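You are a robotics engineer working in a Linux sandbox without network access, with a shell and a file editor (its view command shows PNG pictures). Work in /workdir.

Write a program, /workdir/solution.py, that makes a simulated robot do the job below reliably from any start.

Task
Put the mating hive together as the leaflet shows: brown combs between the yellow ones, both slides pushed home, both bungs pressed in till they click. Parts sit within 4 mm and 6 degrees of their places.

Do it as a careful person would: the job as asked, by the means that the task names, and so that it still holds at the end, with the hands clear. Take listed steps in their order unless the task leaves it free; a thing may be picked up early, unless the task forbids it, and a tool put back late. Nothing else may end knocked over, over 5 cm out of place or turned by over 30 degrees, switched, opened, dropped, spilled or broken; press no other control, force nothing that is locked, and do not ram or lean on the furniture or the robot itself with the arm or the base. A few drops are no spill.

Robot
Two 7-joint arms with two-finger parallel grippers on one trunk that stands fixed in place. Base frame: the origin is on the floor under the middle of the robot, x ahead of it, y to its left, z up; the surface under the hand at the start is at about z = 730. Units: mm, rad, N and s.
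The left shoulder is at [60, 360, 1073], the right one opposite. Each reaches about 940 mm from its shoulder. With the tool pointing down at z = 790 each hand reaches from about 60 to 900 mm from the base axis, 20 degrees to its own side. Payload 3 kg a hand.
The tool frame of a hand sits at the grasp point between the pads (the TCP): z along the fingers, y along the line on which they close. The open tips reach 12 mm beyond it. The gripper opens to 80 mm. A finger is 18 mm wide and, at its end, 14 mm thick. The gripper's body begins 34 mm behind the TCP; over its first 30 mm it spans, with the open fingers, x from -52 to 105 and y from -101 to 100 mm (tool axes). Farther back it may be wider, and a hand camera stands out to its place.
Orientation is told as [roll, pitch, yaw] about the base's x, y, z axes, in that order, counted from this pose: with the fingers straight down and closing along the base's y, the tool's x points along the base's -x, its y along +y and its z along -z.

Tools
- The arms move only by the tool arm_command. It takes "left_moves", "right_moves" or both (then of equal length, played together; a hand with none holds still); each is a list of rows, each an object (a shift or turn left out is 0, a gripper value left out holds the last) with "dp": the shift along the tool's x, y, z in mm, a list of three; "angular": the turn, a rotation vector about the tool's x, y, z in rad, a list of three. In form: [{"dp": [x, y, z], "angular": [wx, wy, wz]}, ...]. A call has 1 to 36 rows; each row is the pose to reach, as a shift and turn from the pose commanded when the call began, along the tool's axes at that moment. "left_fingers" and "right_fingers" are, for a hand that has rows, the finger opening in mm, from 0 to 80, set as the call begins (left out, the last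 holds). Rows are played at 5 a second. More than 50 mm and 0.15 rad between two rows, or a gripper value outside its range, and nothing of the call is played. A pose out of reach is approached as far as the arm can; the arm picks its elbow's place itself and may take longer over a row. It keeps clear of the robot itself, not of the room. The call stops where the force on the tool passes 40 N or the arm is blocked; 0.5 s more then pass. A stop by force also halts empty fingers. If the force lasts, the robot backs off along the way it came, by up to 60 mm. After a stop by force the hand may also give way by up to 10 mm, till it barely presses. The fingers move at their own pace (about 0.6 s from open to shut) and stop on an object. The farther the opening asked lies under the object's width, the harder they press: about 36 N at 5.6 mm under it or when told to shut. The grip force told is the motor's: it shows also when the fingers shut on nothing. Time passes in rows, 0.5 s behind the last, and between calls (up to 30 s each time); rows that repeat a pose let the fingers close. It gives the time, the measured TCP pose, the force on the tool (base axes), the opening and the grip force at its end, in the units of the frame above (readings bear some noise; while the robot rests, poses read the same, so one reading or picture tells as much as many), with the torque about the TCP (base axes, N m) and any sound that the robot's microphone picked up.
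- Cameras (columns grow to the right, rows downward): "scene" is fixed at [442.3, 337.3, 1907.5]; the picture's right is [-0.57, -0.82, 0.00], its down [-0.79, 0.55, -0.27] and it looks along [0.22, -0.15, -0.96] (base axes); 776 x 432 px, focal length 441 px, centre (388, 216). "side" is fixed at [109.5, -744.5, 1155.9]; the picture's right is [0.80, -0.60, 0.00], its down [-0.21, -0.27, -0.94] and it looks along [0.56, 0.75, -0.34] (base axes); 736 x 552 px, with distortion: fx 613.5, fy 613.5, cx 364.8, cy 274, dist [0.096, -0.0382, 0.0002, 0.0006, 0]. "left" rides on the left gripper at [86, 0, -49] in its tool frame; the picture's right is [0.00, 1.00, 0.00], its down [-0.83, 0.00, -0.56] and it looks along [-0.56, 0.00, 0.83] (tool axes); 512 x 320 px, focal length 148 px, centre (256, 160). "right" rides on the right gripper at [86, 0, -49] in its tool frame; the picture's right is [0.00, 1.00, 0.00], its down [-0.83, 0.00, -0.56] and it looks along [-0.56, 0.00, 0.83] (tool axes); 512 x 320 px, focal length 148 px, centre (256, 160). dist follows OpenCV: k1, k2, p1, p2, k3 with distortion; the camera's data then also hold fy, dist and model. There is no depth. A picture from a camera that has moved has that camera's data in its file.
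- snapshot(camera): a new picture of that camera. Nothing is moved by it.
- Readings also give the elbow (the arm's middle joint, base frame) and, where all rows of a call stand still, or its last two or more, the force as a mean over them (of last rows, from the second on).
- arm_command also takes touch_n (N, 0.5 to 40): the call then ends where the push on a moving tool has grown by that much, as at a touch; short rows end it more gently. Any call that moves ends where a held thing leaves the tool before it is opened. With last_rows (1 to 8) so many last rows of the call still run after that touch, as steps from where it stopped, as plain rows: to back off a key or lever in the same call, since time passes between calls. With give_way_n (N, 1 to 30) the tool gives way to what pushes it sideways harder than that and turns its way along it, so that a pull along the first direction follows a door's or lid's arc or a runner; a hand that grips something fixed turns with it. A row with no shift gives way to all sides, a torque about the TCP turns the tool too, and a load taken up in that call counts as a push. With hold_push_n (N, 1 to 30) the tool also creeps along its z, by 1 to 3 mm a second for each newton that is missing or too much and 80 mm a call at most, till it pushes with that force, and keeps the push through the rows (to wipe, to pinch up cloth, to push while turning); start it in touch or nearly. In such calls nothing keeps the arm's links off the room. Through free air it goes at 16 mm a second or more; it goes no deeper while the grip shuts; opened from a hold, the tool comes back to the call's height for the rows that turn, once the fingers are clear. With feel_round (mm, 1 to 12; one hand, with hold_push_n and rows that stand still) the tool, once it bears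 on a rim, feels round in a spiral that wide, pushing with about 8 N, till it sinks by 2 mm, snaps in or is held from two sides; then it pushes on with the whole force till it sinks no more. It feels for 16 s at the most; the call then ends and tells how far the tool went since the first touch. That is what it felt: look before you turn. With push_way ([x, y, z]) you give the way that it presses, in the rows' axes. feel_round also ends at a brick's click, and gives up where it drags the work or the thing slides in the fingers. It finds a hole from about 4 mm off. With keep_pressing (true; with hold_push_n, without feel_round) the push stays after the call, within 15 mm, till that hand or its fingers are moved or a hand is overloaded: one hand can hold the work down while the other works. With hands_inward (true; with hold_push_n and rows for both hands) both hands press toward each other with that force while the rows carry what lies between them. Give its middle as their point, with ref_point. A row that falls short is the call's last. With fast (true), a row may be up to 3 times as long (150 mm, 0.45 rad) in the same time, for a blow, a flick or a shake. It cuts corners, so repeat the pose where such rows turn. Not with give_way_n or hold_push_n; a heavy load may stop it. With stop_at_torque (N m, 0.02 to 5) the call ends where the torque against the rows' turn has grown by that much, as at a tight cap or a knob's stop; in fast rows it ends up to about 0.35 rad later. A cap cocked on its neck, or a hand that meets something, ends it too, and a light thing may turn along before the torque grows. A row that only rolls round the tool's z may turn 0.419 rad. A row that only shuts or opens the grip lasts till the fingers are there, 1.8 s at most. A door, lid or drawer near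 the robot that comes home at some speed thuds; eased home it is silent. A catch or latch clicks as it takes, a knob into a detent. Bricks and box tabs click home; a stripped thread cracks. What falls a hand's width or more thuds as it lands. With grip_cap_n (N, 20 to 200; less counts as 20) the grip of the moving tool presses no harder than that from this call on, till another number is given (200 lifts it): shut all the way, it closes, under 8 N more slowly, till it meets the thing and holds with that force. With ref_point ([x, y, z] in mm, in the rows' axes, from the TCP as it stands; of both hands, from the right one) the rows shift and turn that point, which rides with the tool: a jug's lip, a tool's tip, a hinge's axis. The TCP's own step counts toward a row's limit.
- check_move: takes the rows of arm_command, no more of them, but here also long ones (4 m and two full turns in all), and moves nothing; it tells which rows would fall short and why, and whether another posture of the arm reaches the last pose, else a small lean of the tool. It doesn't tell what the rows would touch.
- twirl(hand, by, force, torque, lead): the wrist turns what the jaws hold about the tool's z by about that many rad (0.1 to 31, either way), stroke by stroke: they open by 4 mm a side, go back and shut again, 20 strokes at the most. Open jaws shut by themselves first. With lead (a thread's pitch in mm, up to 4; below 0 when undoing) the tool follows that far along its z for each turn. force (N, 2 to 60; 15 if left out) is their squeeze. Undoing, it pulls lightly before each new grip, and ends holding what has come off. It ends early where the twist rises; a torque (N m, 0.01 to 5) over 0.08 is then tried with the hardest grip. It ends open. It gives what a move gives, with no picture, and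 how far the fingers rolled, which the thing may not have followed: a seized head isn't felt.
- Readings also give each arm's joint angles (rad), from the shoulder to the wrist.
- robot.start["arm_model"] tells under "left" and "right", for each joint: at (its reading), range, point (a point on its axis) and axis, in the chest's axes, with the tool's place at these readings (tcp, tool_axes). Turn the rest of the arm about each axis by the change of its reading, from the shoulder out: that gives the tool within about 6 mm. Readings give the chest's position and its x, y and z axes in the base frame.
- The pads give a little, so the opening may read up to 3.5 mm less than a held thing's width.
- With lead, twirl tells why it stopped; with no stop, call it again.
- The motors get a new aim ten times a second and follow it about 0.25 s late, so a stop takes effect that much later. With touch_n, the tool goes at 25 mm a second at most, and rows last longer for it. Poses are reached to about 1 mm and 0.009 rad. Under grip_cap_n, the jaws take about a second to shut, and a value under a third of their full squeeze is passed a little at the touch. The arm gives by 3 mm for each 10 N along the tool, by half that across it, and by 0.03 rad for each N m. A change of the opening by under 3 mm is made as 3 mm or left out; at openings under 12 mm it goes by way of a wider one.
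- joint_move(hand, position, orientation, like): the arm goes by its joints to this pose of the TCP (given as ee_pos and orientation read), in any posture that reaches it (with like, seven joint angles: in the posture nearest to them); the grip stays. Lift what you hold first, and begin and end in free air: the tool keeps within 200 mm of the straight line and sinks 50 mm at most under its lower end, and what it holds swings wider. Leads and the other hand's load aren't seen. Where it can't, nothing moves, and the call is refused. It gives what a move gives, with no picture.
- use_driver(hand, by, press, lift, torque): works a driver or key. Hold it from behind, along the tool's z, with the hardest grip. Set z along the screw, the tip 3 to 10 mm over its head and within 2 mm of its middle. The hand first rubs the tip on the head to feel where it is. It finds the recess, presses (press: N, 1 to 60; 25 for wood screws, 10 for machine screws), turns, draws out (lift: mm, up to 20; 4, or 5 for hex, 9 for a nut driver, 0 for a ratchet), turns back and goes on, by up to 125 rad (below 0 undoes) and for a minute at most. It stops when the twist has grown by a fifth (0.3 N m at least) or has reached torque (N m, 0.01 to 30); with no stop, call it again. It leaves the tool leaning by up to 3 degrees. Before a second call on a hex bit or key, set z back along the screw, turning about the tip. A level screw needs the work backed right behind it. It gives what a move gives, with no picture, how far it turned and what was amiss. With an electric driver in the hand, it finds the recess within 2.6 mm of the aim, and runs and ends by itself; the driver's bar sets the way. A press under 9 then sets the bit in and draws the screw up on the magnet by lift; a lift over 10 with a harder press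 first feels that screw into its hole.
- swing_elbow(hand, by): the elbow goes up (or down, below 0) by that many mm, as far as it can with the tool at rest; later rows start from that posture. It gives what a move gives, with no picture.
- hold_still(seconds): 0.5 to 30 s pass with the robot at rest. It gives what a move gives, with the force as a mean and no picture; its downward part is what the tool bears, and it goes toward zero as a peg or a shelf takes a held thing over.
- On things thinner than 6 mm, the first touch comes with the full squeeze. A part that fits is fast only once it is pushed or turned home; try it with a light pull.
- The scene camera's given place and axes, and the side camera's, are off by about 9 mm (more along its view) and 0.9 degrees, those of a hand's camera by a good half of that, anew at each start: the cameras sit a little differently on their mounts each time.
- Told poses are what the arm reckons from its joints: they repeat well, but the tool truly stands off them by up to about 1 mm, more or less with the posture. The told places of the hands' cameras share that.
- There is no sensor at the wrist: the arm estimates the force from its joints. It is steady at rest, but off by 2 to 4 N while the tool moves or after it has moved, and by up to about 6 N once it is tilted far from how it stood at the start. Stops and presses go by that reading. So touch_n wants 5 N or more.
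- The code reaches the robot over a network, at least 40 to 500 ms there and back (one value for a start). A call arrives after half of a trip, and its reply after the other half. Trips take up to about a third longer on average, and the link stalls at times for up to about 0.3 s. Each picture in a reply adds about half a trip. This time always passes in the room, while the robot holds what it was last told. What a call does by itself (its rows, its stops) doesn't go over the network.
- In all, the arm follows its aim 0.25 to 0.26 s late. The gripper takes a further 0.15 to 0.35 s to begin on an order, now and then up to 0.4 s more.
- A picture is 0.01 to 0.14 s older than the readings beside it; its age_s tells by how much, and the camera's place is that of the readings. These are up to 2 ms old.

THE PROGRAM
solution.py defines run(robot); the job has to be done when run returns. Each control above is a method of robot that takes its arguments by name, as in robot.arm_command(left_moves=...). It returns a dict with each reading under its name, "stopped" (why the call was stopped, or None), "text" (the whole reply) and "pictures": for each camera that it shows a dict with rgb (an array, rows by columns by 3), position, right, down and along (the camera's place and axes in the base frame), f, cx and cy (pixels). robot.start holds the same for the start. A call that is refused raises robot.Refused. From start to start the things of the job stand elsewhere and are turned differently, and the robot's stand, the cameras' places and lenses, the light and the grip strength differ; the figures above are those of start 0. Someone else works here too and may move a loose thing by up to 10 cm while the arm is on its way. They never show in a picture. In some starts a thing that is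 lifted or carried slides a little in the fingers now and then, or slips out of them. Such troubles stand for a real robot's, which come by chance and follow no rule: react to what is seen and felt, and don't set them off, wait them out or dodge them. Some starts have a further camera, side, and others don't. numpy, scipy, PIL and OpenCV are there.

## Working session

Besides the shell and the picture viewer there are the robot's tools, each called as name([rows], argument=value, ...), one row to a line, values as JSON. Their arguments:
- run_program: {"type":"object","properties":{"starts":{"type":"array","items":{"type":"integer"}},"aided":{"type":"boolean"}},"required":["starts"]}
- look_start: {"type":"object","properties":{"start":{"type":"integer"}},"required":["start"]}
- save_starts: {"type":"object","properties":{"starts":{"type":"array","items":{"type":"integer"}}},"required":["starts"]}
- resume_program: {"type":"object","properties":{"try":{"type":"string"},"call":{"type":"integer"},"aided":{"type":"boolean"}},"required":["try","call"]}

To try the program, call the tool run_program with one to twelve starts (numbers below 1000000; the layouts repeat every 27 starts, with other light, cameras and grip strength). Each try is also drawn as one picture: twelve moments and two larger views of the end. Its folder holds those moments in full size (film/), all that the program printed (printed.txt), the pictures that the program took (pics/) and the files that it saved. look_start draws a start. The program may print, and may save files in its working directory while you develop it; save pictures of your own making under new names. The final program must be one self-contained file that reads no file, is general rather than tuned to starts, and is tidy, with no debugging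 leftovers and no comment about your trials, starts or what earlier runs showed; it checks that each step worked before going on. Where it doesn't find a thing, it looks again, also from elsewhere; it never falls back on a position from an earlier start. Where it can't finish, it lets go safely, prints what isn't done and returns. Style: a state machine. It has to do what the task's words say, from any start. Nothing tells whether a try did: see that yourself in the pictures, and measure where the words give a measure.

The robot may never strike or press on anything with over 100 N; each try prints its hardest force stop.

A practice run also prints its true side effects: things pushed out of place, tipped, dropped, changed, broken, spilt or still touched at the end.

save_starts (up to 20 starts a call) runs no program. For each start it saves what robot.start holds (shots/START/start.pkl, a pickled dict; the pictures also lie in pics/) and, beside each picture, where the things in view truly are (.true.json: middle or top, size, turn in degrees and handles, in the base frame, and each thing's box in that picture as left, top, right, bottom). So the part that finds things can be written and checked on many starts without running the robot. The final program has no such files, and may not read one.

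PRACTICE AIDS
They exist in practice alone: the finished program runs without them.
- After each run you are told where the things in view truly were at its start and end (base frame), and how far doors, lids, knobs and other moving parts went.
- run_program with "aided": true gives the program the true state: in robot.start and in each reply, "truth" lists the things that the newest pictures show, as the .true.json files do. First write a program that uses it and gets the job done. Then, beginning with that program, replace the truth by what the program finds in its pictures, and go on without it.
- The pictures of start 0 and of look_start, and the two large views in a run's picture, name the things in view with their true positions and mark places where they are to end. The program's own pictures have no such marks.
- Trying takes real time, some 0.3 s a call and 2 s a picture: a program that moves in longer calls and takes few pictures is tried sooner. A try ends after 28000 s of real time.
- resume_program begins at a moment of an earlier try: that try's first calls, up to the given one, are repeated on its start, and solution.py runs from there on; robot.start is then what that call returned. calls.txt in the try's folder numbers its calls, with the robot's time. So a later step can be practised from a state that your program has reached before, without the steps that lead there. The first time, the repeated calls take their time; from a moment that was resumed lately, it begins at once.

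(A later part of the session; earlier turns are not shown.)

```bash
cd /workdir && cat src/e_arm.py dev/xb.py dev/dbg.py dev/lib.py dev/t_find.py dev/e4.py dev/show.py
```

```text
# ---------------------------------------------------------------- the arms

SIDE = {"left": 1, "right": -1}
OTHER = {"left": "right", "right": "left"}
UPPER_ARM, FOREARM, WRIST_OFFSET, HAND_LENGTH = 326.6, 392.8, 88.0, 207.0
FULL_STRETCH = 713.0
TWIST_RANGE = (-195.0, 105.0)


class Trouble(Exception):
    """A step didn't go as planned."""


def tool_pose(x, y, z, yaw=0.0, tilt=0.0):
    """Fingers down, turned by yaw, and tilted away from the hand camera's side."""
    return shift(x, y, z) @ turn("z", yaw) @ turn("y", -tilt) @ TOOL_DOWN


class Posture:
    """How an arm with its elbow up reaches a tool pose."""

    def __init__(self, hand, tool):
        self.hand, self.tool = hand, tool
        self.shoulder = np.array([60.0, 360.0 * SIDE[hand], 1073.0])
        z = tool[:3, 2]
        flange = tool[:3, 3] - HAND_LENGTH * z
        forearm = (flange - self.shoulder) * [1, 1, 0]
        for _ in range(5):
            link = forearm - (forearm @ z) * z
            self.link = link / (np.sqrt(link @ link) + 1e-9)
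            self.wrist = flange - WRIST_OFFSET * self.link
            line = self.wrist - self.shoulder
            self.stretch, level = np.sqrt(line @ line), np.hypot(line[0], line[1])
            cosine = (FOREARM ** 2 + self.stretch ** 2 - UPPER_ARM ** 2) / (2 * FOREARM * self.stretch)
            slope = np.arctan2(line[2], level) - np.arccos(min(cosine, 1))
            outward = line * [1, 1, 0] / level
            forearm = outward * np.cos(slope - 0.212) + UP * np.sin(slope - 0.212)
        self.elbow = self.wrist - FOREARM * (outward * np.cos(slope) + UP * np.sin(slope))
        self.bend = np.degrees(np.arccos(np.clip(forearm @ z, -1, 1)))
        lift = outward * -np.sin(slope - 0.212) + UP * np.cos(slope - 0.212)
        self.roll = np.degrees(np.arccos(np.clip(-unit(z - (z @ forearm) * forearm) @ lift, -1, 1)))
        turned = np.degrees(np.arctan2(-self.link @ tool[:3, 1], -self.link @ tool[:3, 0])) * SIDE[hand]
        self.twist = (turned + 225) % 360 - 225

    @property
    def feasible(self):
        return (330 < self.stretch < FULL_STRETCH and 12 < self.bend < 160 and self.roll < 85
                and TWIST_RANGE[0] < self.twist < TWIST_RANGE[1])

    @property
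    def strain(self):
        """Zero for an easy posture, about one next to a limit."""
        excess = [(self.stretch - 680) / 30, (35 - self.bend) / 25, (self.roll - 45) / 40,
                  (self.twist - 80) / 30, (-170 - self.twist) / 30]
        return float((np.maximum(excess, 0) ** 2).sum())

    def balls(self):
        """Centres and radii of balls that cover the wrist and the forearm."""
        flange = self.wrist + WRIST_OFFSET * self.link
        centres = [flange + self.tool[:3, 2] * k for k in (-30, 30, 85)] + list(np.linspace(self.wrist, self.elbow, 6))
        return np.array(centres), np.array([58, 58, 56, 85, 80, 72, 72, 72, 80])

    def twisted(self, twist):
        return self.tool @ turn("z", (self.twist - twist) * SIDE[self.hand])


def within_reach(hand, tool):
    """The pose, drawn in toward the shoulder if it is too far out."""
    for _ in range(2):
        posture = Posture(hand, tool)
        excess = max(posture.stretch - FULL_STRETCH + 2, 0)
        tool = shift(*(unit((posture.shoulder - posture.wrist) * [1, 1, 0]) * excess)) @ tool
    return tool


def sweep(hand, start, end, step=20.0):
    """Poses from start to end on a straight line, turning the way round that the wrist allows."""
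    twists = Posture(hand, start).twist, Posture(hand, end).twist
    axis = np.cross(start[:3, 2], end[:3, 2])
    tip = unit(axis) * np.arctan2(np.linalg.norm(axis), start[:3, 2] @ end[:3, 2])
    count = int(max(apart(start, end)[0] / step, abs(twists[1] - twists[0]) * 4 / step,
                    np.degrees(np.linalg.norm(tip)) * 4 / step)) + 1
    poses = []
    for share in np.arange(1, count) / count:
        tool = twist(np.r_[0, 0, 0, tip * share]) @ start
        tool[:3, 3] = start[:3, 3] + (end[:3, 3] - start[:3, 3]) * share
        poses.append(Posture(hand, within_reach(hand, tool)).twisted(twists[0] + (twists[1] - twists[0]) * share))
    return poses + [end]


def paced(start, poses, pace, spin):
    """Rows along a path of poses: at most pace mm and spin degrees each, eased at both ends."""
    path = [start] + list(poses)
    marks = np.cumsum([0] + [max(d / pace, a / spin, 1e-6) for d, a in map(apart, path, path[1:])])
    count = int(np.ceil(marks[-1] + min(marks[-1], 2.0)))
    speeds = np.minimum(np.minimum(np.arange(1, count + 1), np.arange(count, 0, -1)) / 3, 1)
    rows = []
    for mark in np.cumsum(speeds) / speeds.sum() * marks[-1]:
        k = min(max(np.searchsorted(marks, mark), 1), len(marks) - 1)
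        rows.append(between(path[k - 1], path[k], (mark - marks[k - 1]) / (marks[k] - marks[k - 1])))
    return rows


class Arms:
    """The robot's controls in terms of poses in the base frame."""

    def __init__(self, robot):
        self.robot, self.reply = robot, robot.start
        self.aim = {hand: self.tool(hand) for hand in HANDS}
        self.mounts = {camera: np.eye(4) for camera in HANDS + ("scene",)}

    def tool(self, hand):
        axes = Rotation.from_euler("xyz", self.reply[hand + "_orientation"]).as_matrix()
        return frame(self.reply[hand + "_ee_pos"], axes) @ TOOL_DOWN

    def opening(self, hand):
        return self.reply[hand + "_opening"]

    def force(self, hand):
        return np.array(self.reply[hand + "_wrist_force"])

    def heard(self, word):
        return any(word in line for line in self.reply["text"].splitlines() if "sound" in line or "heard" in line)

    def play(self, hand, rows, fingers=None, **options):
        """Plays rows of poses; gives the reason if the arm stopped on the way."""
        for first in range(0, len(rows), 36):
            batch = rows[first:first + 36]
            steps = [untwist(inverse(self.aim[hand]) @ row) for row in batch]
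            order = {hand + "_moves": [{"dp": s[:3].tolist(), "angular": s[3:].tolist()} for s in steps]}
            if fingers is not None:
                order[hand + "_fingers"] = float(fingers)
            self.reply = self.robot.arm_command(**order, **options)
            tool, stopped = self.tool(hand), self.reply["stopped"]
            if stopped or "hold_push_n" in options or "give_way_n" in options:
                self.aim[hand] = tool
                return stopped
            if apart(tool, batch[-1])[0] > 12 or apart(tool, batch[-1])[1] > 5:
                self.aim[hand] = tool
                return "fell short"
            self.aim[hand] = batch[-1]
        return None

    def move(self, hand, *poses, pace=35.0, spin=6.0, **options):
        rows = paced(self.aim[hand], poses, pace, spin)
        return self.play(hand, rows + rows[-1:], **options)

    def nudge(self, hand, tool, **options):
        """A short move that takes the measured pose, rather than the commanded one, to the given pose."""
        self.aim[hand] = self.tool(hand)
        return self.move(hand, tool, **{"pace": 10.0, "spin": 3.0, **options})

    def fingers(self, hand, opening, **options):
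        self.play(hand, [self.aim[hand]] * 3, fingers=opening, **options)
        return self.opening(hand)

    def snapshot(self, camera):
        picture = self.robot.snapshot(camera=camera)["pictures"][camera]
        return View(camera, picture, self.mounts, {hand: self.tool(hand) for hand in HANDS},
                    {hand: self.opening(hand) for hand in HANDS})

KIND={'hive body':'body','floor slide':'floor','entrance slide':'gate','queen grid':'grid','syrup feeder':'feeder','foundation frame':'foundation','comb frame':'comb','crown board':'crown','hive roof':'roof','cork bung':'bung','slotted block':'block','frame rack':'rack'}
def from_truth(L):
    out=[]
    for t in L:
        if t['name'] not in KIND: continue
        k=KIND[t['name']];R=turn('z',t['yaw'])@turn('y',-t['tilt'] if k=='gate' and t['tilt']<5 else t['tilt'] if k=='grid' else 0)
        if k=='gate' and t['tilt']>5: R=turn('z',t['yaw'])@turn('y',t['tilt']*(1 if t['tilt']>80 else -1))
        out.append(Thing(k,shift(*t['centre'])@R@shift(*-SHAPES[k].middle)))
    return out
def tr(a,*names):
    r=a.robot.snapshot(camera='scene');L=r.get('truth') or []
    if isinstance(L,dict):L=L['things']
    print('   TRUE',[(KIND[t['name']],t['centre'],t['yaw'],t['tilt']) for t in L if KIND.get(t['name']) in names])
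    return L
def go(a,h,T,**k):
    s=a.move(h,*sweep(h,a.aim[h],T),**k)
    if s:print('GO',h,s)
    return s
def grip(x,y,z,yaw,tilt): return tool_pose(x,y,z,yaw,tilt)
def start_things(robot):
    L=robot.start['truth']
    if isinstance(L,dict):L=L['things']
    th=from_truth(L);return th,{t.kind:t for t in th}
def calibrate(a,th):
    V=[]
    for x,y,z,yaw,t in[(690,170,1060,-35,-5),(700,300,1030,-90,-15),(600,300,1000,0,0)]:
        for h in HANDS: go(a,h,tool_pose(x,y*SIDE[h],z,yaw*SIDE[h],t))
        for h in HANDS: V.append(a.snapshot(h))
    fit({t:loose(t) for t in th},V,th,spans=(5,3,2),cameras=HANDS)
    print([(t.kind,fmt(t.pose),round(float(t.match),2)) for t in th]);return V

LOG=[]
def fmt(T): return '(%.1f %.1f %.1f y%.1f l%.1f)'%(*T[:3,3],yaw_of(T),lean_of(T))
def dump():
    import pickle
    pickle.dump(LOG,open('views.pkl','wb'))
_snap=Arms.snapshot
def snapshot(self,camera):
    v=_snap(self,camera)
    LOG.append(dict(camera=camera,told=v.told,f=v.f,centre=v.centre,tools=v.tools,openings=v.openings,rgb=v.raw,mounts=dict(v.mounts),clock=self.reply['clock'],truth=self.reply.get('truth')))
    return v
Arms.snapshot=snapshot
_vi=View.__init__
def vi(self,camera,picture,*a):
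    _vi(self,camera,picture,*a);self.raw=picture['rgb'];self.n=len(LOG)
View.__init__=vi
def say(a,h,tag=''):
    r=a.reply;extra=[l for l in r['text'].splitlines() if not l.startswith(('left_','right_','clock','chest','left j','right j'))]
    print('%.0f'%r['clock'],tag,h,a.tool(h)[:3,3].round(1),'F',r[h+'_wrist_force'],'T',r[h+'_torque'],'op',r[h+'_opening'],r[h+'_gripper_force'],[e[:150] for e in extra])
import sys,pickle,time,glob,json,os
sys.path.insert(0,'/workdir/tools')
for _f in sorted(glob.glob('/workdir/src/[a-y]*.py')): exec(compile(open(_f).read(),_f,'exec'))
from mont import mont,gam
def fmt(T): return '(%.1f %.1f %.1f y%.1f l%.1f)'%(*T[:3,3],yaw_of(T),lean_of(T))
KIND={'hive body':'body','floor slide':'floor','entrance slide':'gate','queen grid':'grid','syrup feeder':'feeder','foundation frame':'foundation','comb frame':'comb','crown board':'crown','hive roof':'roof','cork bung':'bung','slotted block':'block','frame rack':'rack'}
def from_truth(L):
    out=[]
    for t in L:
        if t['name'] not in KIND: continue
        k=KIND[t['name']];R=turn('z',t['yaw'])@turn('y',-t['tilt'] if k=='gate' and t['tilt']<5 else t['tilt'] if k=='grid' else 0)
        if k=='gate' and t['tilt']>5: R=turn('z',t['yaw'])@turn('y',t['tilt']*(1 if t['tilt']>80 else -1))
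        out.append(Thing(k,shift(*t['centre'])@R@shift(*-SHAPES[k].middle)))
    return out
def truth(s):
    T={}
    for f in sorted(glob.glob(f'/workdir/shots/{s%27}/pics/*.true.json')):
        for t in json.load(open(f))['things']: T[(t['name'],tuple(t['centre']))]=t
    return from_truth(T.values())
def load_views(path,keep_mounts=False):
    L=pickle.load(open(path,'rb'));m={c:np.eye(4) for c in HANDS+('scene',)};V=[]
    for e in L:
        T=e['told'];v=View(e['camera'],dict(rgb=e['rgb'],position=T[:3,3],right=T[:3,0],down=T[:3,1],along=T[:3,2],f=e['f'],cx=e['centre'][0]+.5,cy=e['centre'][1]+.5),e['mounts'] if keep_mounts else m,e['tools'],e['openings']);v.e=e;V.append(v)
    return V
def start_views(s):
    st=pickle.load(open(f'/workdir/shots/{s}/start.pkl','rb'))
    class R: start=st
    a=Arms(R)
    return [View(c,st['pictures'][c],a.mounts,{h:a.tool(h) for h in HANDS},{h:80 for h in HANDS}) for c in('left','right','scene')]
def overlay(view,groups,sc=3,crop=None):
    im=gam(cv2.resize(np.clip(view.rgb,0,255).astype('u1')[:,:,::-1],None,fx=sc,fy=sc,interpolation=cv2.INTER_CUBIC))
    allp=[]
    for g in groups:
        if g.view is not view: continue
        px=view.project(apply(view.place(g.thing),g.points))[0];w=g.pull(.8)[1]/g.trust;allp.append(px)
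        for p,a in zip(px,w): cv2.circle(im,tuple(np.round(((p+.5)*sc-.5)*16).astype(int)),12,(0,255,0) if a>.4 else (255,0,255),-1,cv2.LINE_AA,4)
    if crop and allp:
        p=np.vstack(allp);a=np.maximum(p.min(0)-crop,0)*sc;b=(p.max(0)+crop)*sc;im=im[int(a[1]):int(b[1]),int(a[0]):int(b[0])]
    return im
def draw(view,things,sc=2,crop=None):
    G=[Edges(view,t,things,2) for t in things];return overlay(view,[g for g in G if len(g.index)],sc,crop)
exec(open('/workdir/dev/lib.py').read())
def err(t,TR):
    return min((round(float(np.linalg.norm(t.middle-u.middle)),1),round(float(min(apart(t.pose,u.pose@f)[1] for f in([np.eye(4)] if t.kind in('body','floor','gate') else [np.eye(4),HALF_TURN]))))*(t.kind!='bung')) for u in TR if u.kind==t.kind) if any(u.kind==t.kind for u in TR) else (0,0)
for d in sys.argv[1:]:
    s=int(d.split('start')[1]);V=load_views(d+'/views.pkl')[:10];TR=truth(s);F=Finder(V);t0=time.time();out=[]
    for kind in('roof','body','floor','crown','feeder'):
        t=F.find(kind)
        if t:F.account_for(t)
        else:out.append('NO '+kind)
    K=F.known;fit({t:loose(t) for t in K},V,K,spans=(6,4,2),cameras=HANDS);F=Finder(V,K)
    for kind in('leaflet','rack','block','grid','gate','bung','bung'):
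        t=F.find(kind)
        if t:
            if kind=='rack':
                for f in F.frames(t):F.account_for(f)
            F.account_for(t)
        else:out.append('NO '+kind)
    print(s,out,' '.join('%s%s%.2f/%.2f'%(t.kind[:4],'!%s'%(err(t,TR),) if err(t,TR)[0]>2.5 or err(t,TR)[1]>2 else ':',t.match,t.paint) for t in F.known if t.match or err(t,TR)[0]>3),round(time.time()-t0),flush=True)
def run(robot):
    a=Arms(robot)
    import os;print(os.getcwd(),os.path.exists('/workdir/NOTES.md'))
    def go(h,T,**k):
        s=a.move(h,*sweep(h,a.aim[h],T),**k);p=Posture(h,T)
        if s:print('GO',s)
    for x,y,z,yaw,t in[(600,300,1080,0,-15),(690,170,1060,-35,-5),(790,300,1050,0,3),(700,400,1050,-90,-15),(690,500,1060,30,-8)]:
        for h in HANDS: go(h,tool_pose(x,y*SIDE[h],z,yaw*SIDE[h],t))
        for h in HANDS:
            a.snapshot(h);p=Posture(h,a.tool(h));print(h,np.degrees(a.reply[h+'_joint angles']).round(),round(p.stretch),round(p.roll),round(p.bend),round(p.twist),(p.elbow-a.reply[h+'_elbow']).round())
    for h in HANDS: go(h,tool_pose(440,400*SIDE[h],1080,0,0))
    a.snapshot('scene');dump()
exec(open('/workdir/dev/lib.py').read())
L=pickle.load(open(sys.argv[1]+'/views.pkl','rb'));idx=eval(sys.argv[2]);sc=float(sys.argv[3]);ims=[]
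for i in idx:
    im=gam(cv2.resize(L[i]['rgb'][:,:,::-1],None,fx=sc,fy=sc,interpolation=cv2.INTER_CUBIC))
    if len(sys.argv)>5: x0,y0,x1,y1=[int(v*sc) for v in eval(sys.argv[5])];im=np.ascontiguousarray(im[y0:y1,x0:x1])
    cv2.putText(im,str(i),(5,22),0,.7,(0,255,255),2);ims.append(im)
mont(ims,int(sys.argv[4]));print([(i,e['camera']) for i,e in enumerate(L)][:0],len(L))
```

```bash
cd /workdir && cat tools/summ2.py tools/mont.py && python tools/summ2.py && cat dev/x2.py dev/x3.py && ls runs runs/014_start28 && cat shots/0/pics/000_scene.true.json | head -c 2500
```

```text
import json,glob,pickle,sys
def load(s):
    T={}
    for f in sorted(glob.glob(f'shots/{s}/pics/*.true.json')):
        for t in json.load(open(f))['things']:
            T[(t['name'],tuple(t['centre']))]=t
    return list(T.values())
if __name__=='__main__':
  names=['hive body','floor slide','hive roof','crown board','frame rack','slotted block','entrance slide','queen grid','syrup feeder','cork bung']
  print('   '+'|'.join('%-15s'%n for n in names))
  for s in range(30):
    T=load(s); o=[]
    for n in names:
        o.append(' '.join('%3d,%4d,%4d%s'%(t['centre'][0],t['centre'][1],t['yaw'],'*%d'%t['tilt'] if t['tilt']>3 else '  ') for t in T if t['name']==n))
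    print('%2d '%s+'|'.join(o), len(T), set(t['foot_top_z'][0] for t in T if t['name']=='hive body'))
  S={}
  for s in range(30):
    for t in load(s): S.setdefault(t['name'],set()).add(tuple(t['size']))
  print(S)
import cv2,pickle,numpy as np,sys
def mont(ims,cols,out='v/a.png'):
    h=max(i.shape[0] for i in ims);w=max(i.shape[1] for i in ims)
    ims=[cv2.copyMakeBorder(i,0,h-i.shape[0],0,w-i.shape[1],0) for i in ims]
    while len(ims)%cols: ims.append(np.zeros_like(ims[0]))
    cv2.imwrite(out,np.vstack([np.hstack(ims[i:i+cols]) for i in range(0,len(ims),cols)]))
def gam(im,g=.75): return (255*(im/255.)**g).astype(np.uint8)
if __name__=='__main__':
    L=pickle.load(open(sys.argv[1],'rb'));idx=eval(sys.argv[2]);sc=float(sys.argv[3]);cols=int(sys.argv[4])
    ims=[]
    for i in idx:
        t,c,r=L[i];im=gam(cv2.resize(r['pictures'][c]['rgb'][:,:,::-1],None,fx=sc,fy=sc,interpolation=cv2.INTER_CUBIC))
        cv2.putText(im,str(i),(5,22),0,.7,(0,255,255),2);ims.append(im)
    mont(ims,cols)
   hive body      |floor slide    |hive roof      |crown board    |frame rack     |slotted block  |entrance slide |queen grid     |syrup feeder   |cork bung      
 0 847,  42, -81  |630,  35, -88  |893,-335, -13  |795, 406, -99  |605, 302, -87  |632,-174, -76  |623,-138, -76  |639,-200, -76  |630,-287, -91  |594,-383, -19   652,-360, -16   16 {730.0}
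 1 897, -13,-164  |629,  70, -86  |840,-311, 102  |835, 433, -92  |629, 317,-108  |631,-132, -79  |624, -95, -79  |636,-158, -79  |651,-257,-102  |608,-336, -30   677,-400,-118   16 {730.0}
 2 830,  67,  83  |625,  61,  90  |922,-360,-155  |816, 449,  84  |633, 336, -92  |642,-219, -93  |644,-182, -93  |641,-246, -93  |617,-323, -75  |606,-467, 104   692,-422,  18   16 {730.0}
 3 832,  29,  86  |646,  17, -84  |893,-363, 115  |818, 366, -91  |637, 298, -89  |599,-245, -93  |623,-206,  83*42|597,-272, -93  |669,-558,-104  |624,-335,  63   556,-365,  -7   16 {730.0}
 4 828,  88, -98  |634,  66, -87  |852,-343, -93  |840, 470, -94  |647, 386, -92  |626,-164, -98  |631,-127, -98  |622,-190, -98  |671,-263, -83  |574,-318,  35   682,-337,  -8   16 {730.0}
 5 924,-158,  26  |637,-101, -81  |865,-484, -69  |799, 248, -92  |630, 174, -95  |609,-306,-105  |619,-269,-105  |603,-331,-105  |644,-429, -88  |593,-545, -61   667,-539, 155   16 {730.0}
 6 823,  14, -95  |639,  45, -86  |863,-359,-113  |788, 348, -91  |606, 327, -84  |631,-199, -73  |620,-163, -73  |639,-224, -73  |646,-310, -81  |658,-485, -32   582,-381,  66   16 {730.0}
 7 851,  99,  89  |635,  53, -96  |922,-296,-105  |823, 445,  65  |613, 291, -90  |635,-139, -75  |626,-103, -75  |642,-165, -75  |704,-432,  78  |591,-375,  -4   623,-239, 131   16 {730.0}
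 8 847, -12, -98  |623, -95, -88  |863,-381, -75  |835, 414,  64  |614, 234, -98  |649,-286, -92  |650,-249, -92  |648,-313, -92  |629,-399, -91  |620,-491, -14   694,-504, -11   16 {730.0}
 9 797,-114, -91  |620,-109, -87  |905,-436, -90  |800, 263, -89  |624, 252, -79  |640,-327, -96  |643,-290, -96  |637,-354, -96  |597,-441,-104  |599,-559, -66   758,-546, -24   16 {730.0}
10 902,  12, 168  |625,  98, -85  |901,-316, -24  |834, 383,  92  |634, 354, -94  |629,-102,-103  |637, -65,-103  |623,-128,-103  |580,-228, -89  |592,-314,   9   655,-310,  36   16 {730.0}
11 849,  59, -79  |649,  51, -92  |930,-300,-169  |815, 386, -98  |619, 327,-101  |662,-188, -91  |652, -80,  88*87|661,-215, -91  |653,-299, -82  |628,-428,  15   715,-369, -21   16 {730.0}
12 828, -85, -93  |629, -34, -78  |864,-445, -70  |820, 255, -84  |624, 255, -93  |641,-323,-102  |680,-240, 112*68|636,-349,-102  |583,-424, -86  |587,-500,  10   673,-496, -39   16 {730.0}
13 831,  77, -94  |623,  78, -95  |905,-295, -81  |839, 405, -95  |641, 390, -98  |655,-139, -83  |650,-102, -83  |658,-166, -83  |624,-265, -67  |619,-432,-111   688,-375, -39   16 {730.0}
14 830,  91,-104  |620, 101, -94  |951,-239, -24  |804, 439,-108  |605, 389, -88  |650,-200, -87  |618, -94,  55*68|651,-226, -87  |707,-458, -39  |585,-357,   7   719,-347,-144   16 {730.0}
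15 809, -40, -95  |626, -19, -87  |843,-392, -88  |815, 286, -90  |652, 236, -90  |633,-243,-120  |652,-211,-120  |619,-266,-120  |642,-533,  90  |553,-461,  26   620,-449, -37   16 {730.0}
16 808,  29, -89  |611,   1, -92  |916,-346, 130  |809, 401, 101  |612, 268, -90  |650,-204,-107  |661,-168,-107  |642,-229,-107  |587,-341, -92  |680,-320, -20   697,-401,-124   16 {730.0}
17 856,  -7,  92  |630,   0, -90  |955,-298,   4  |838, 395, -96  |618, 239, -91  |609,-226, -90  |741,-200,-124*68|609,-252, -90  |623,-313, -92  |654,-479,  10   733,-331,  34   16 {730.0}
18 813,  20, -91  |612,  26, -90  |943,-355,  22  |819, 379, -86  |624, 339, -87  |678,-236, -81  |632,-141, -88*90|682,-262, -81  |601,-336, -96  |597,-419, 163   686,-447, -12   16 {730.0}
19 818,  22, -89  |618,  12, -75  |949,-300, -23  |834, 363, -79  |626, 295, -78  |652,-199, -87  |650,-161, -87  |653,-225, -87  |694,-345, -98  |590,-317,  -6   725,-470,   7   16 {730.0}
20 835,   6, -74  |616,  13, -91  |947,-361,  73  |793, 378, -90  |608, 309, -97  |718,-241,-103  |727,-204,-103  |712,-267,-103  |645,-458, 144  |569,-357, 161   757,-394,  28   16 {730.0}
21 863,  23, -88  |632,  38, -90  |924,-347, 127  |799, 355, -92  |630, 266, -88  |664,-239, -98  |673,-158, 113*90|661,-265, -98  |671,-510,  81  |685,-353, 178   670,-432,  22   16 {730.0}
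22 828,  25, -86  |627,  56, -81  |899,-330,-116  |817, 373, -66  |603, 323, -94  |660,-240,-102  |672,-151, -89*68|655,-266,-102  |613,-502, 115  |565,-365,-137   632,-362, -23   16 {730.0}
23 826, 109, -89  |616,  59, -90  |956,-289,  81  |830, 432,  87  |633, 375, -73  |738,-161,-124  |599, -81,  24*90|723,-183,-124  |638,-292, -93  |610,-361, 177   772,-370,   5   16 {730.0}
24 850,  46, -93  |649, -21,-103  |928,-286,-178  |827, 362, -89  |597, 274, -90  |682,-241, -73  |672,-205, -73  |690,-266, -73  |728,-492,  55  |615,-420, -20   712,-341, -31   16 {730.0}
25 845,  23, -82  |607,  35, -89  |936,-387,-157  |844, 435, -97  |628, 338,-108  |653,-223, -82  |648,-186, -82  |657,-249, -82  |603,-329, -78  |621,-461,   3   701,-429, -66   16 {730.0}
26 879, -15,-101  |678, -37, -93  |965,-400, 157  |847, 332,-104  |649, 197, -92  |680,-231, -86  |678,-194, -86  |682,-258, -86  |652,-362, -78  |749,-380, -23   727,-464,-137   16 {730.0}
27 847,  42, -81  |630,  35, -88  |893,-335, -13  |795, 406, -99  |605, 302, -87  |632,-174, -76  |623,-138, -76  |639,-200, -76  |630,-287, -91  |594,-383, -19   652,-360, -16   16 {730.0}
28 897, -13,-164  |629,  70, -86  |840,-311, 102  |835, 433, -92  |629, 317,-108  |631,-132, -79  |624, -95, -79  |636,-158, -79  |651,-257,-102  |608,-336, -30   677,-400,-118   16 {730.0}
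29 830,  67,  83  |625,  61,  90  |922,-360,-155  |816, 449,  84  |633, 336, -92  |642,-219, -93  |644,-182, -93  |641,-246, -93  |617,-323, -75  |606,-467, 104   692,-422,  18   16 {730.0}
{'hive body': {(308.0, 138.0, 125.0)}, 'floor slide': {(212.0, 159.0, 20.0)}, 'entrance slide': {(26.0, 60.0, 74.0)}, 'queen grid': {(4.0, 108.0, 104.0)}, 'syrup feeder': {(48.0, 104.0, 98.0)}, 'foundation frame': {(16.0, 122.0, 92.0)}, 'comb frame': {(16.0, 122.0, 92.0)}, 'crown board': {(272.0, 138.0, 26.0)}, 'hive roof': {(304.0, 176.0, 90.0)}, 'cork bung': {(34.0, 34.0, 23.0)}, 'slotted block': {(90.0, 130.0, 26.0)}, 'frame rack': {(200.0, 138.0, 107.0)}}
def run(robot):
    import sys;sys.stdout=open('log.txt','w',buffering=1)
    a=Arms(robot);th,K=start_things(robot);V=calibrate(a,th)
    B,F=K['body'],K['floor'];B.pose[2,3]=TABLE
    go(a,'left',tool_pose(600,400,1050))
    h='right';G=grip(0,-26,17,90,30)
    go(a,h,shift(z=120)@F.pose@G,fingers=45);a.move(h,F.pose@G,pace=20);a.nudge(h,F.pose@G)
    a.fingers(h,0);say(a,h,'shut');G=inverse(on_table(*F.pose[:2,3],yaw_of(F.pose)))@a.tool(h);print(np.degrees(a.reply[h+'_joint angles']).round(),Posture(h,a.tool(h)).bend)
    a.move(h,shift(z=10)@F.pose@G,pace=10)
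    S=B.pose@shift(0,-69,8.8)
    a.move(h,S@shift(0,-132,0)@G,pace=10);a.nudge(h,S@shift(0,-130,0)@G);say(a,h,'before');print(untwist(inverse(S)@a.tool(h)@inverse(G)).round(3))
    for y in(-124,-116,-40,-14,-10,-7,-4,-2,0,2,5):
        a.move(h,S@shift(0,y,0)@G,pace=2 if abs(y+40)>1 else 8,touch_n=25);say(a,h,str(y));tr(a,'floor','body')
    a.snapshot(h)
    a.fingers(h,45);a.move(h,shift(-40,0,60)@a.aim[h]);tr(a,'floor','body');a.snapshot(h);dump()
def run(robot):
    import sys;sys.stdout=open('log.txt','w',buffering=1)
    a=Arms(robot);th,K=start_things(robot);B=K['body'].pose;h='left'
    go(a,'right',tool_pose(550,-400,1050))
    def body(): 
        L=robot.snapshot(camera='scene')['truth'];L=L['things'] if isinstance(L,dict) else L
        b=[t for t in from_truth(L) if t.kind=='body'];return b[0].pose if b else None
    go(a,h,B@grip(0,-140,200,90,0),fingers=0)
    for d in(30,36,40,44,48,54,62,72,85,100):
        a.move(h,B@grip(0,-135,125-d,90,0));a.move(h,B@grip(0,-69-16,125-d,90,0),pace=8);T=a.tool(h);a.move(h,B@grip(0,-135,125-d,90,0))
        a.snapshot(h);b=body()
        print(d,b is not None and (-69-apply(inverse(b),T[:3,3])[1]).round(1),b is not None and fmt(b))
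    B=body();a.move(h,B@grip(0,-135,200,90,0));go(a,h,tool_pose(550,400,1050));h='right'
    go(a,h,B@grip(136+85,-135,200,90,0),fingers=0)
    for y0 in(85,65,50,35,20,5):
        a.move(h,B@grip(136+y0,-135,125-70+0,90,0) if 0 else B@grip(136+y0,-128,125-66,90,0));a.move(h,B@grip(136+y0,-69-22,125-66,90,0),pace=8);T=a.tool(h);a.move(h,B@grip(136+y0,-128,125-66,90,0))
        b=body();print(y0,apply(inverse(T)@b,[136,-69,125]).round(1),fmt(b))
runs:
003_start0
004_start0
005_start0
006_start17
006_start3
006_start5
007_start0
008_start0
009_start0
010_start0
011_start0
012_start9
013_start18
014_start28
014_start29
014_start34
014_start36
014_start37
014_start38
014_start41
014_start47
014_start50
014_start53

runs/014_start28:
calls.txt
film
film.png
pics
printed.txt
solution.py
views.pkl
{"time_s": 0.0, "things": [{"name": "hive body", "centre": [847.0, 42.0, 792.0], "size": [308.0, 138.0, 125.0], "yaw": -81.0, "tilt": 0, "foot_top_z": [730.0, 855.0], "box": [334, 80, 447, 201]}, {"name": "floor slide", "centre": [630.0, 35.0, 740.0], "size": [212.0, 159.0, 20.0], "yaw": -88.0, "tilt": 0, "foot_top_z": [730.0, 750.0], "box": [388, 171, 476, 221]}, {"name": "entrance slide", "centre": [623.0, -138.0, 772.0], "size": [26.0, 60.0, 74.0], "yaw": -76.0, "tilt": 3, "foot_top_z": [735.0, 810.0], "box": [480, 160, 502, 181]}, {"name": "queen grid", "centre": [639.0, -200.0, 788.0], "size": [4.0, 108.0, 104.0], "yaw": -76.0, "tilt": 2, "foot_top_z": [736.0, 840.0], "box": [484, 135, 525, 173]}, {"name": "syrup feeder", "centre": [630.0, -287.0, 779.0], "size": [48.0, 104.0, 98.0], "yaw": -91.0, "tilt": 0, "foot_top_z": [730.0, 828.0], "box": [508, 117, 553, 167]}, {"name": "foundation frame", "centre": [607.0, 262.0, 794.0], "size": [16.0, 122.0, 92.0], "yaw": -87.0, "tilt": 0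, "foot_top_z": [748.0, 840.0], "box": [350, 238, 370, 265]}, {"name": "comb frame", "centre": [601.0, 382.0, 794.0], "size": [16.0, 122.0, 92.0], "yaw": -87.0, "tilt": 0, "foot_top_z": [748.0, 840.0], "box": [310, 267, 346, 312]}, {"name": "comb frame", "centre": [605.0, 302.0, 794.0], "size": [16.0, 122.0, 92.0], "yaw": -87.0, "tilt": 0, "foot_top_z": [748.0, 840.0], "box": [337, 247, 373, 291]}, {"name": "comb frame", "centre": [609.0, 222.0, 794.0], "size": [16.0, 122.0, 92.0], "yaw": -87.0, "tilt": 0, "foot_top_z": [748.0, 840.0], "box": [364, 228, 378, 246]}, {"name": "foundation frame", "centre": [603.0, 342.0, 794.0], "size": [16.0, 122.0, 92.0], "yaw": -87.0, "tilt": 0, "foot_top_z": [748.0, 840.0], "box": [324, 258, 359, 302]}, {"name": "crown board", "centre": [795.0, 406.0, 743.0], "size": [272.0, 138.0, 26.0], "yaw": -99.0, "tilt": 0, "foot_top_z": [730.0, 756.0], "box": [229, 195, 343, 284]}, {"name": "hive roof", "centre": [893.0, -335.0, 775.0], "size": [304.0, 176.0, 90.0], "yaw": -13.0, "tilt": 0, "foot_top_z": [730.0, 820.0], "box": [434, 14, 533, 124]}, {"name": "cork bung", "centre": [594.0, -383.0, 741.0], "size": [34.0, 34.0, 23.0], "yaw": -19.0, "tilt": 0, "foot_top_z": [730.0, 753.0], "box": [552, 133, 566, 146]}, {"name": "cork bung", "centre": [652.0, -360.0, 741.0], "size": [34.0, 34.0, 23.0], "yaw": -16.0, "tilt": 0, "foot_top_z": [730.0, 753.0], "box": [536, 122, 547, 133]}, {"name": "slotted block", "centre": [632.0, -174.0, 743.0], "size": [90.0
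```

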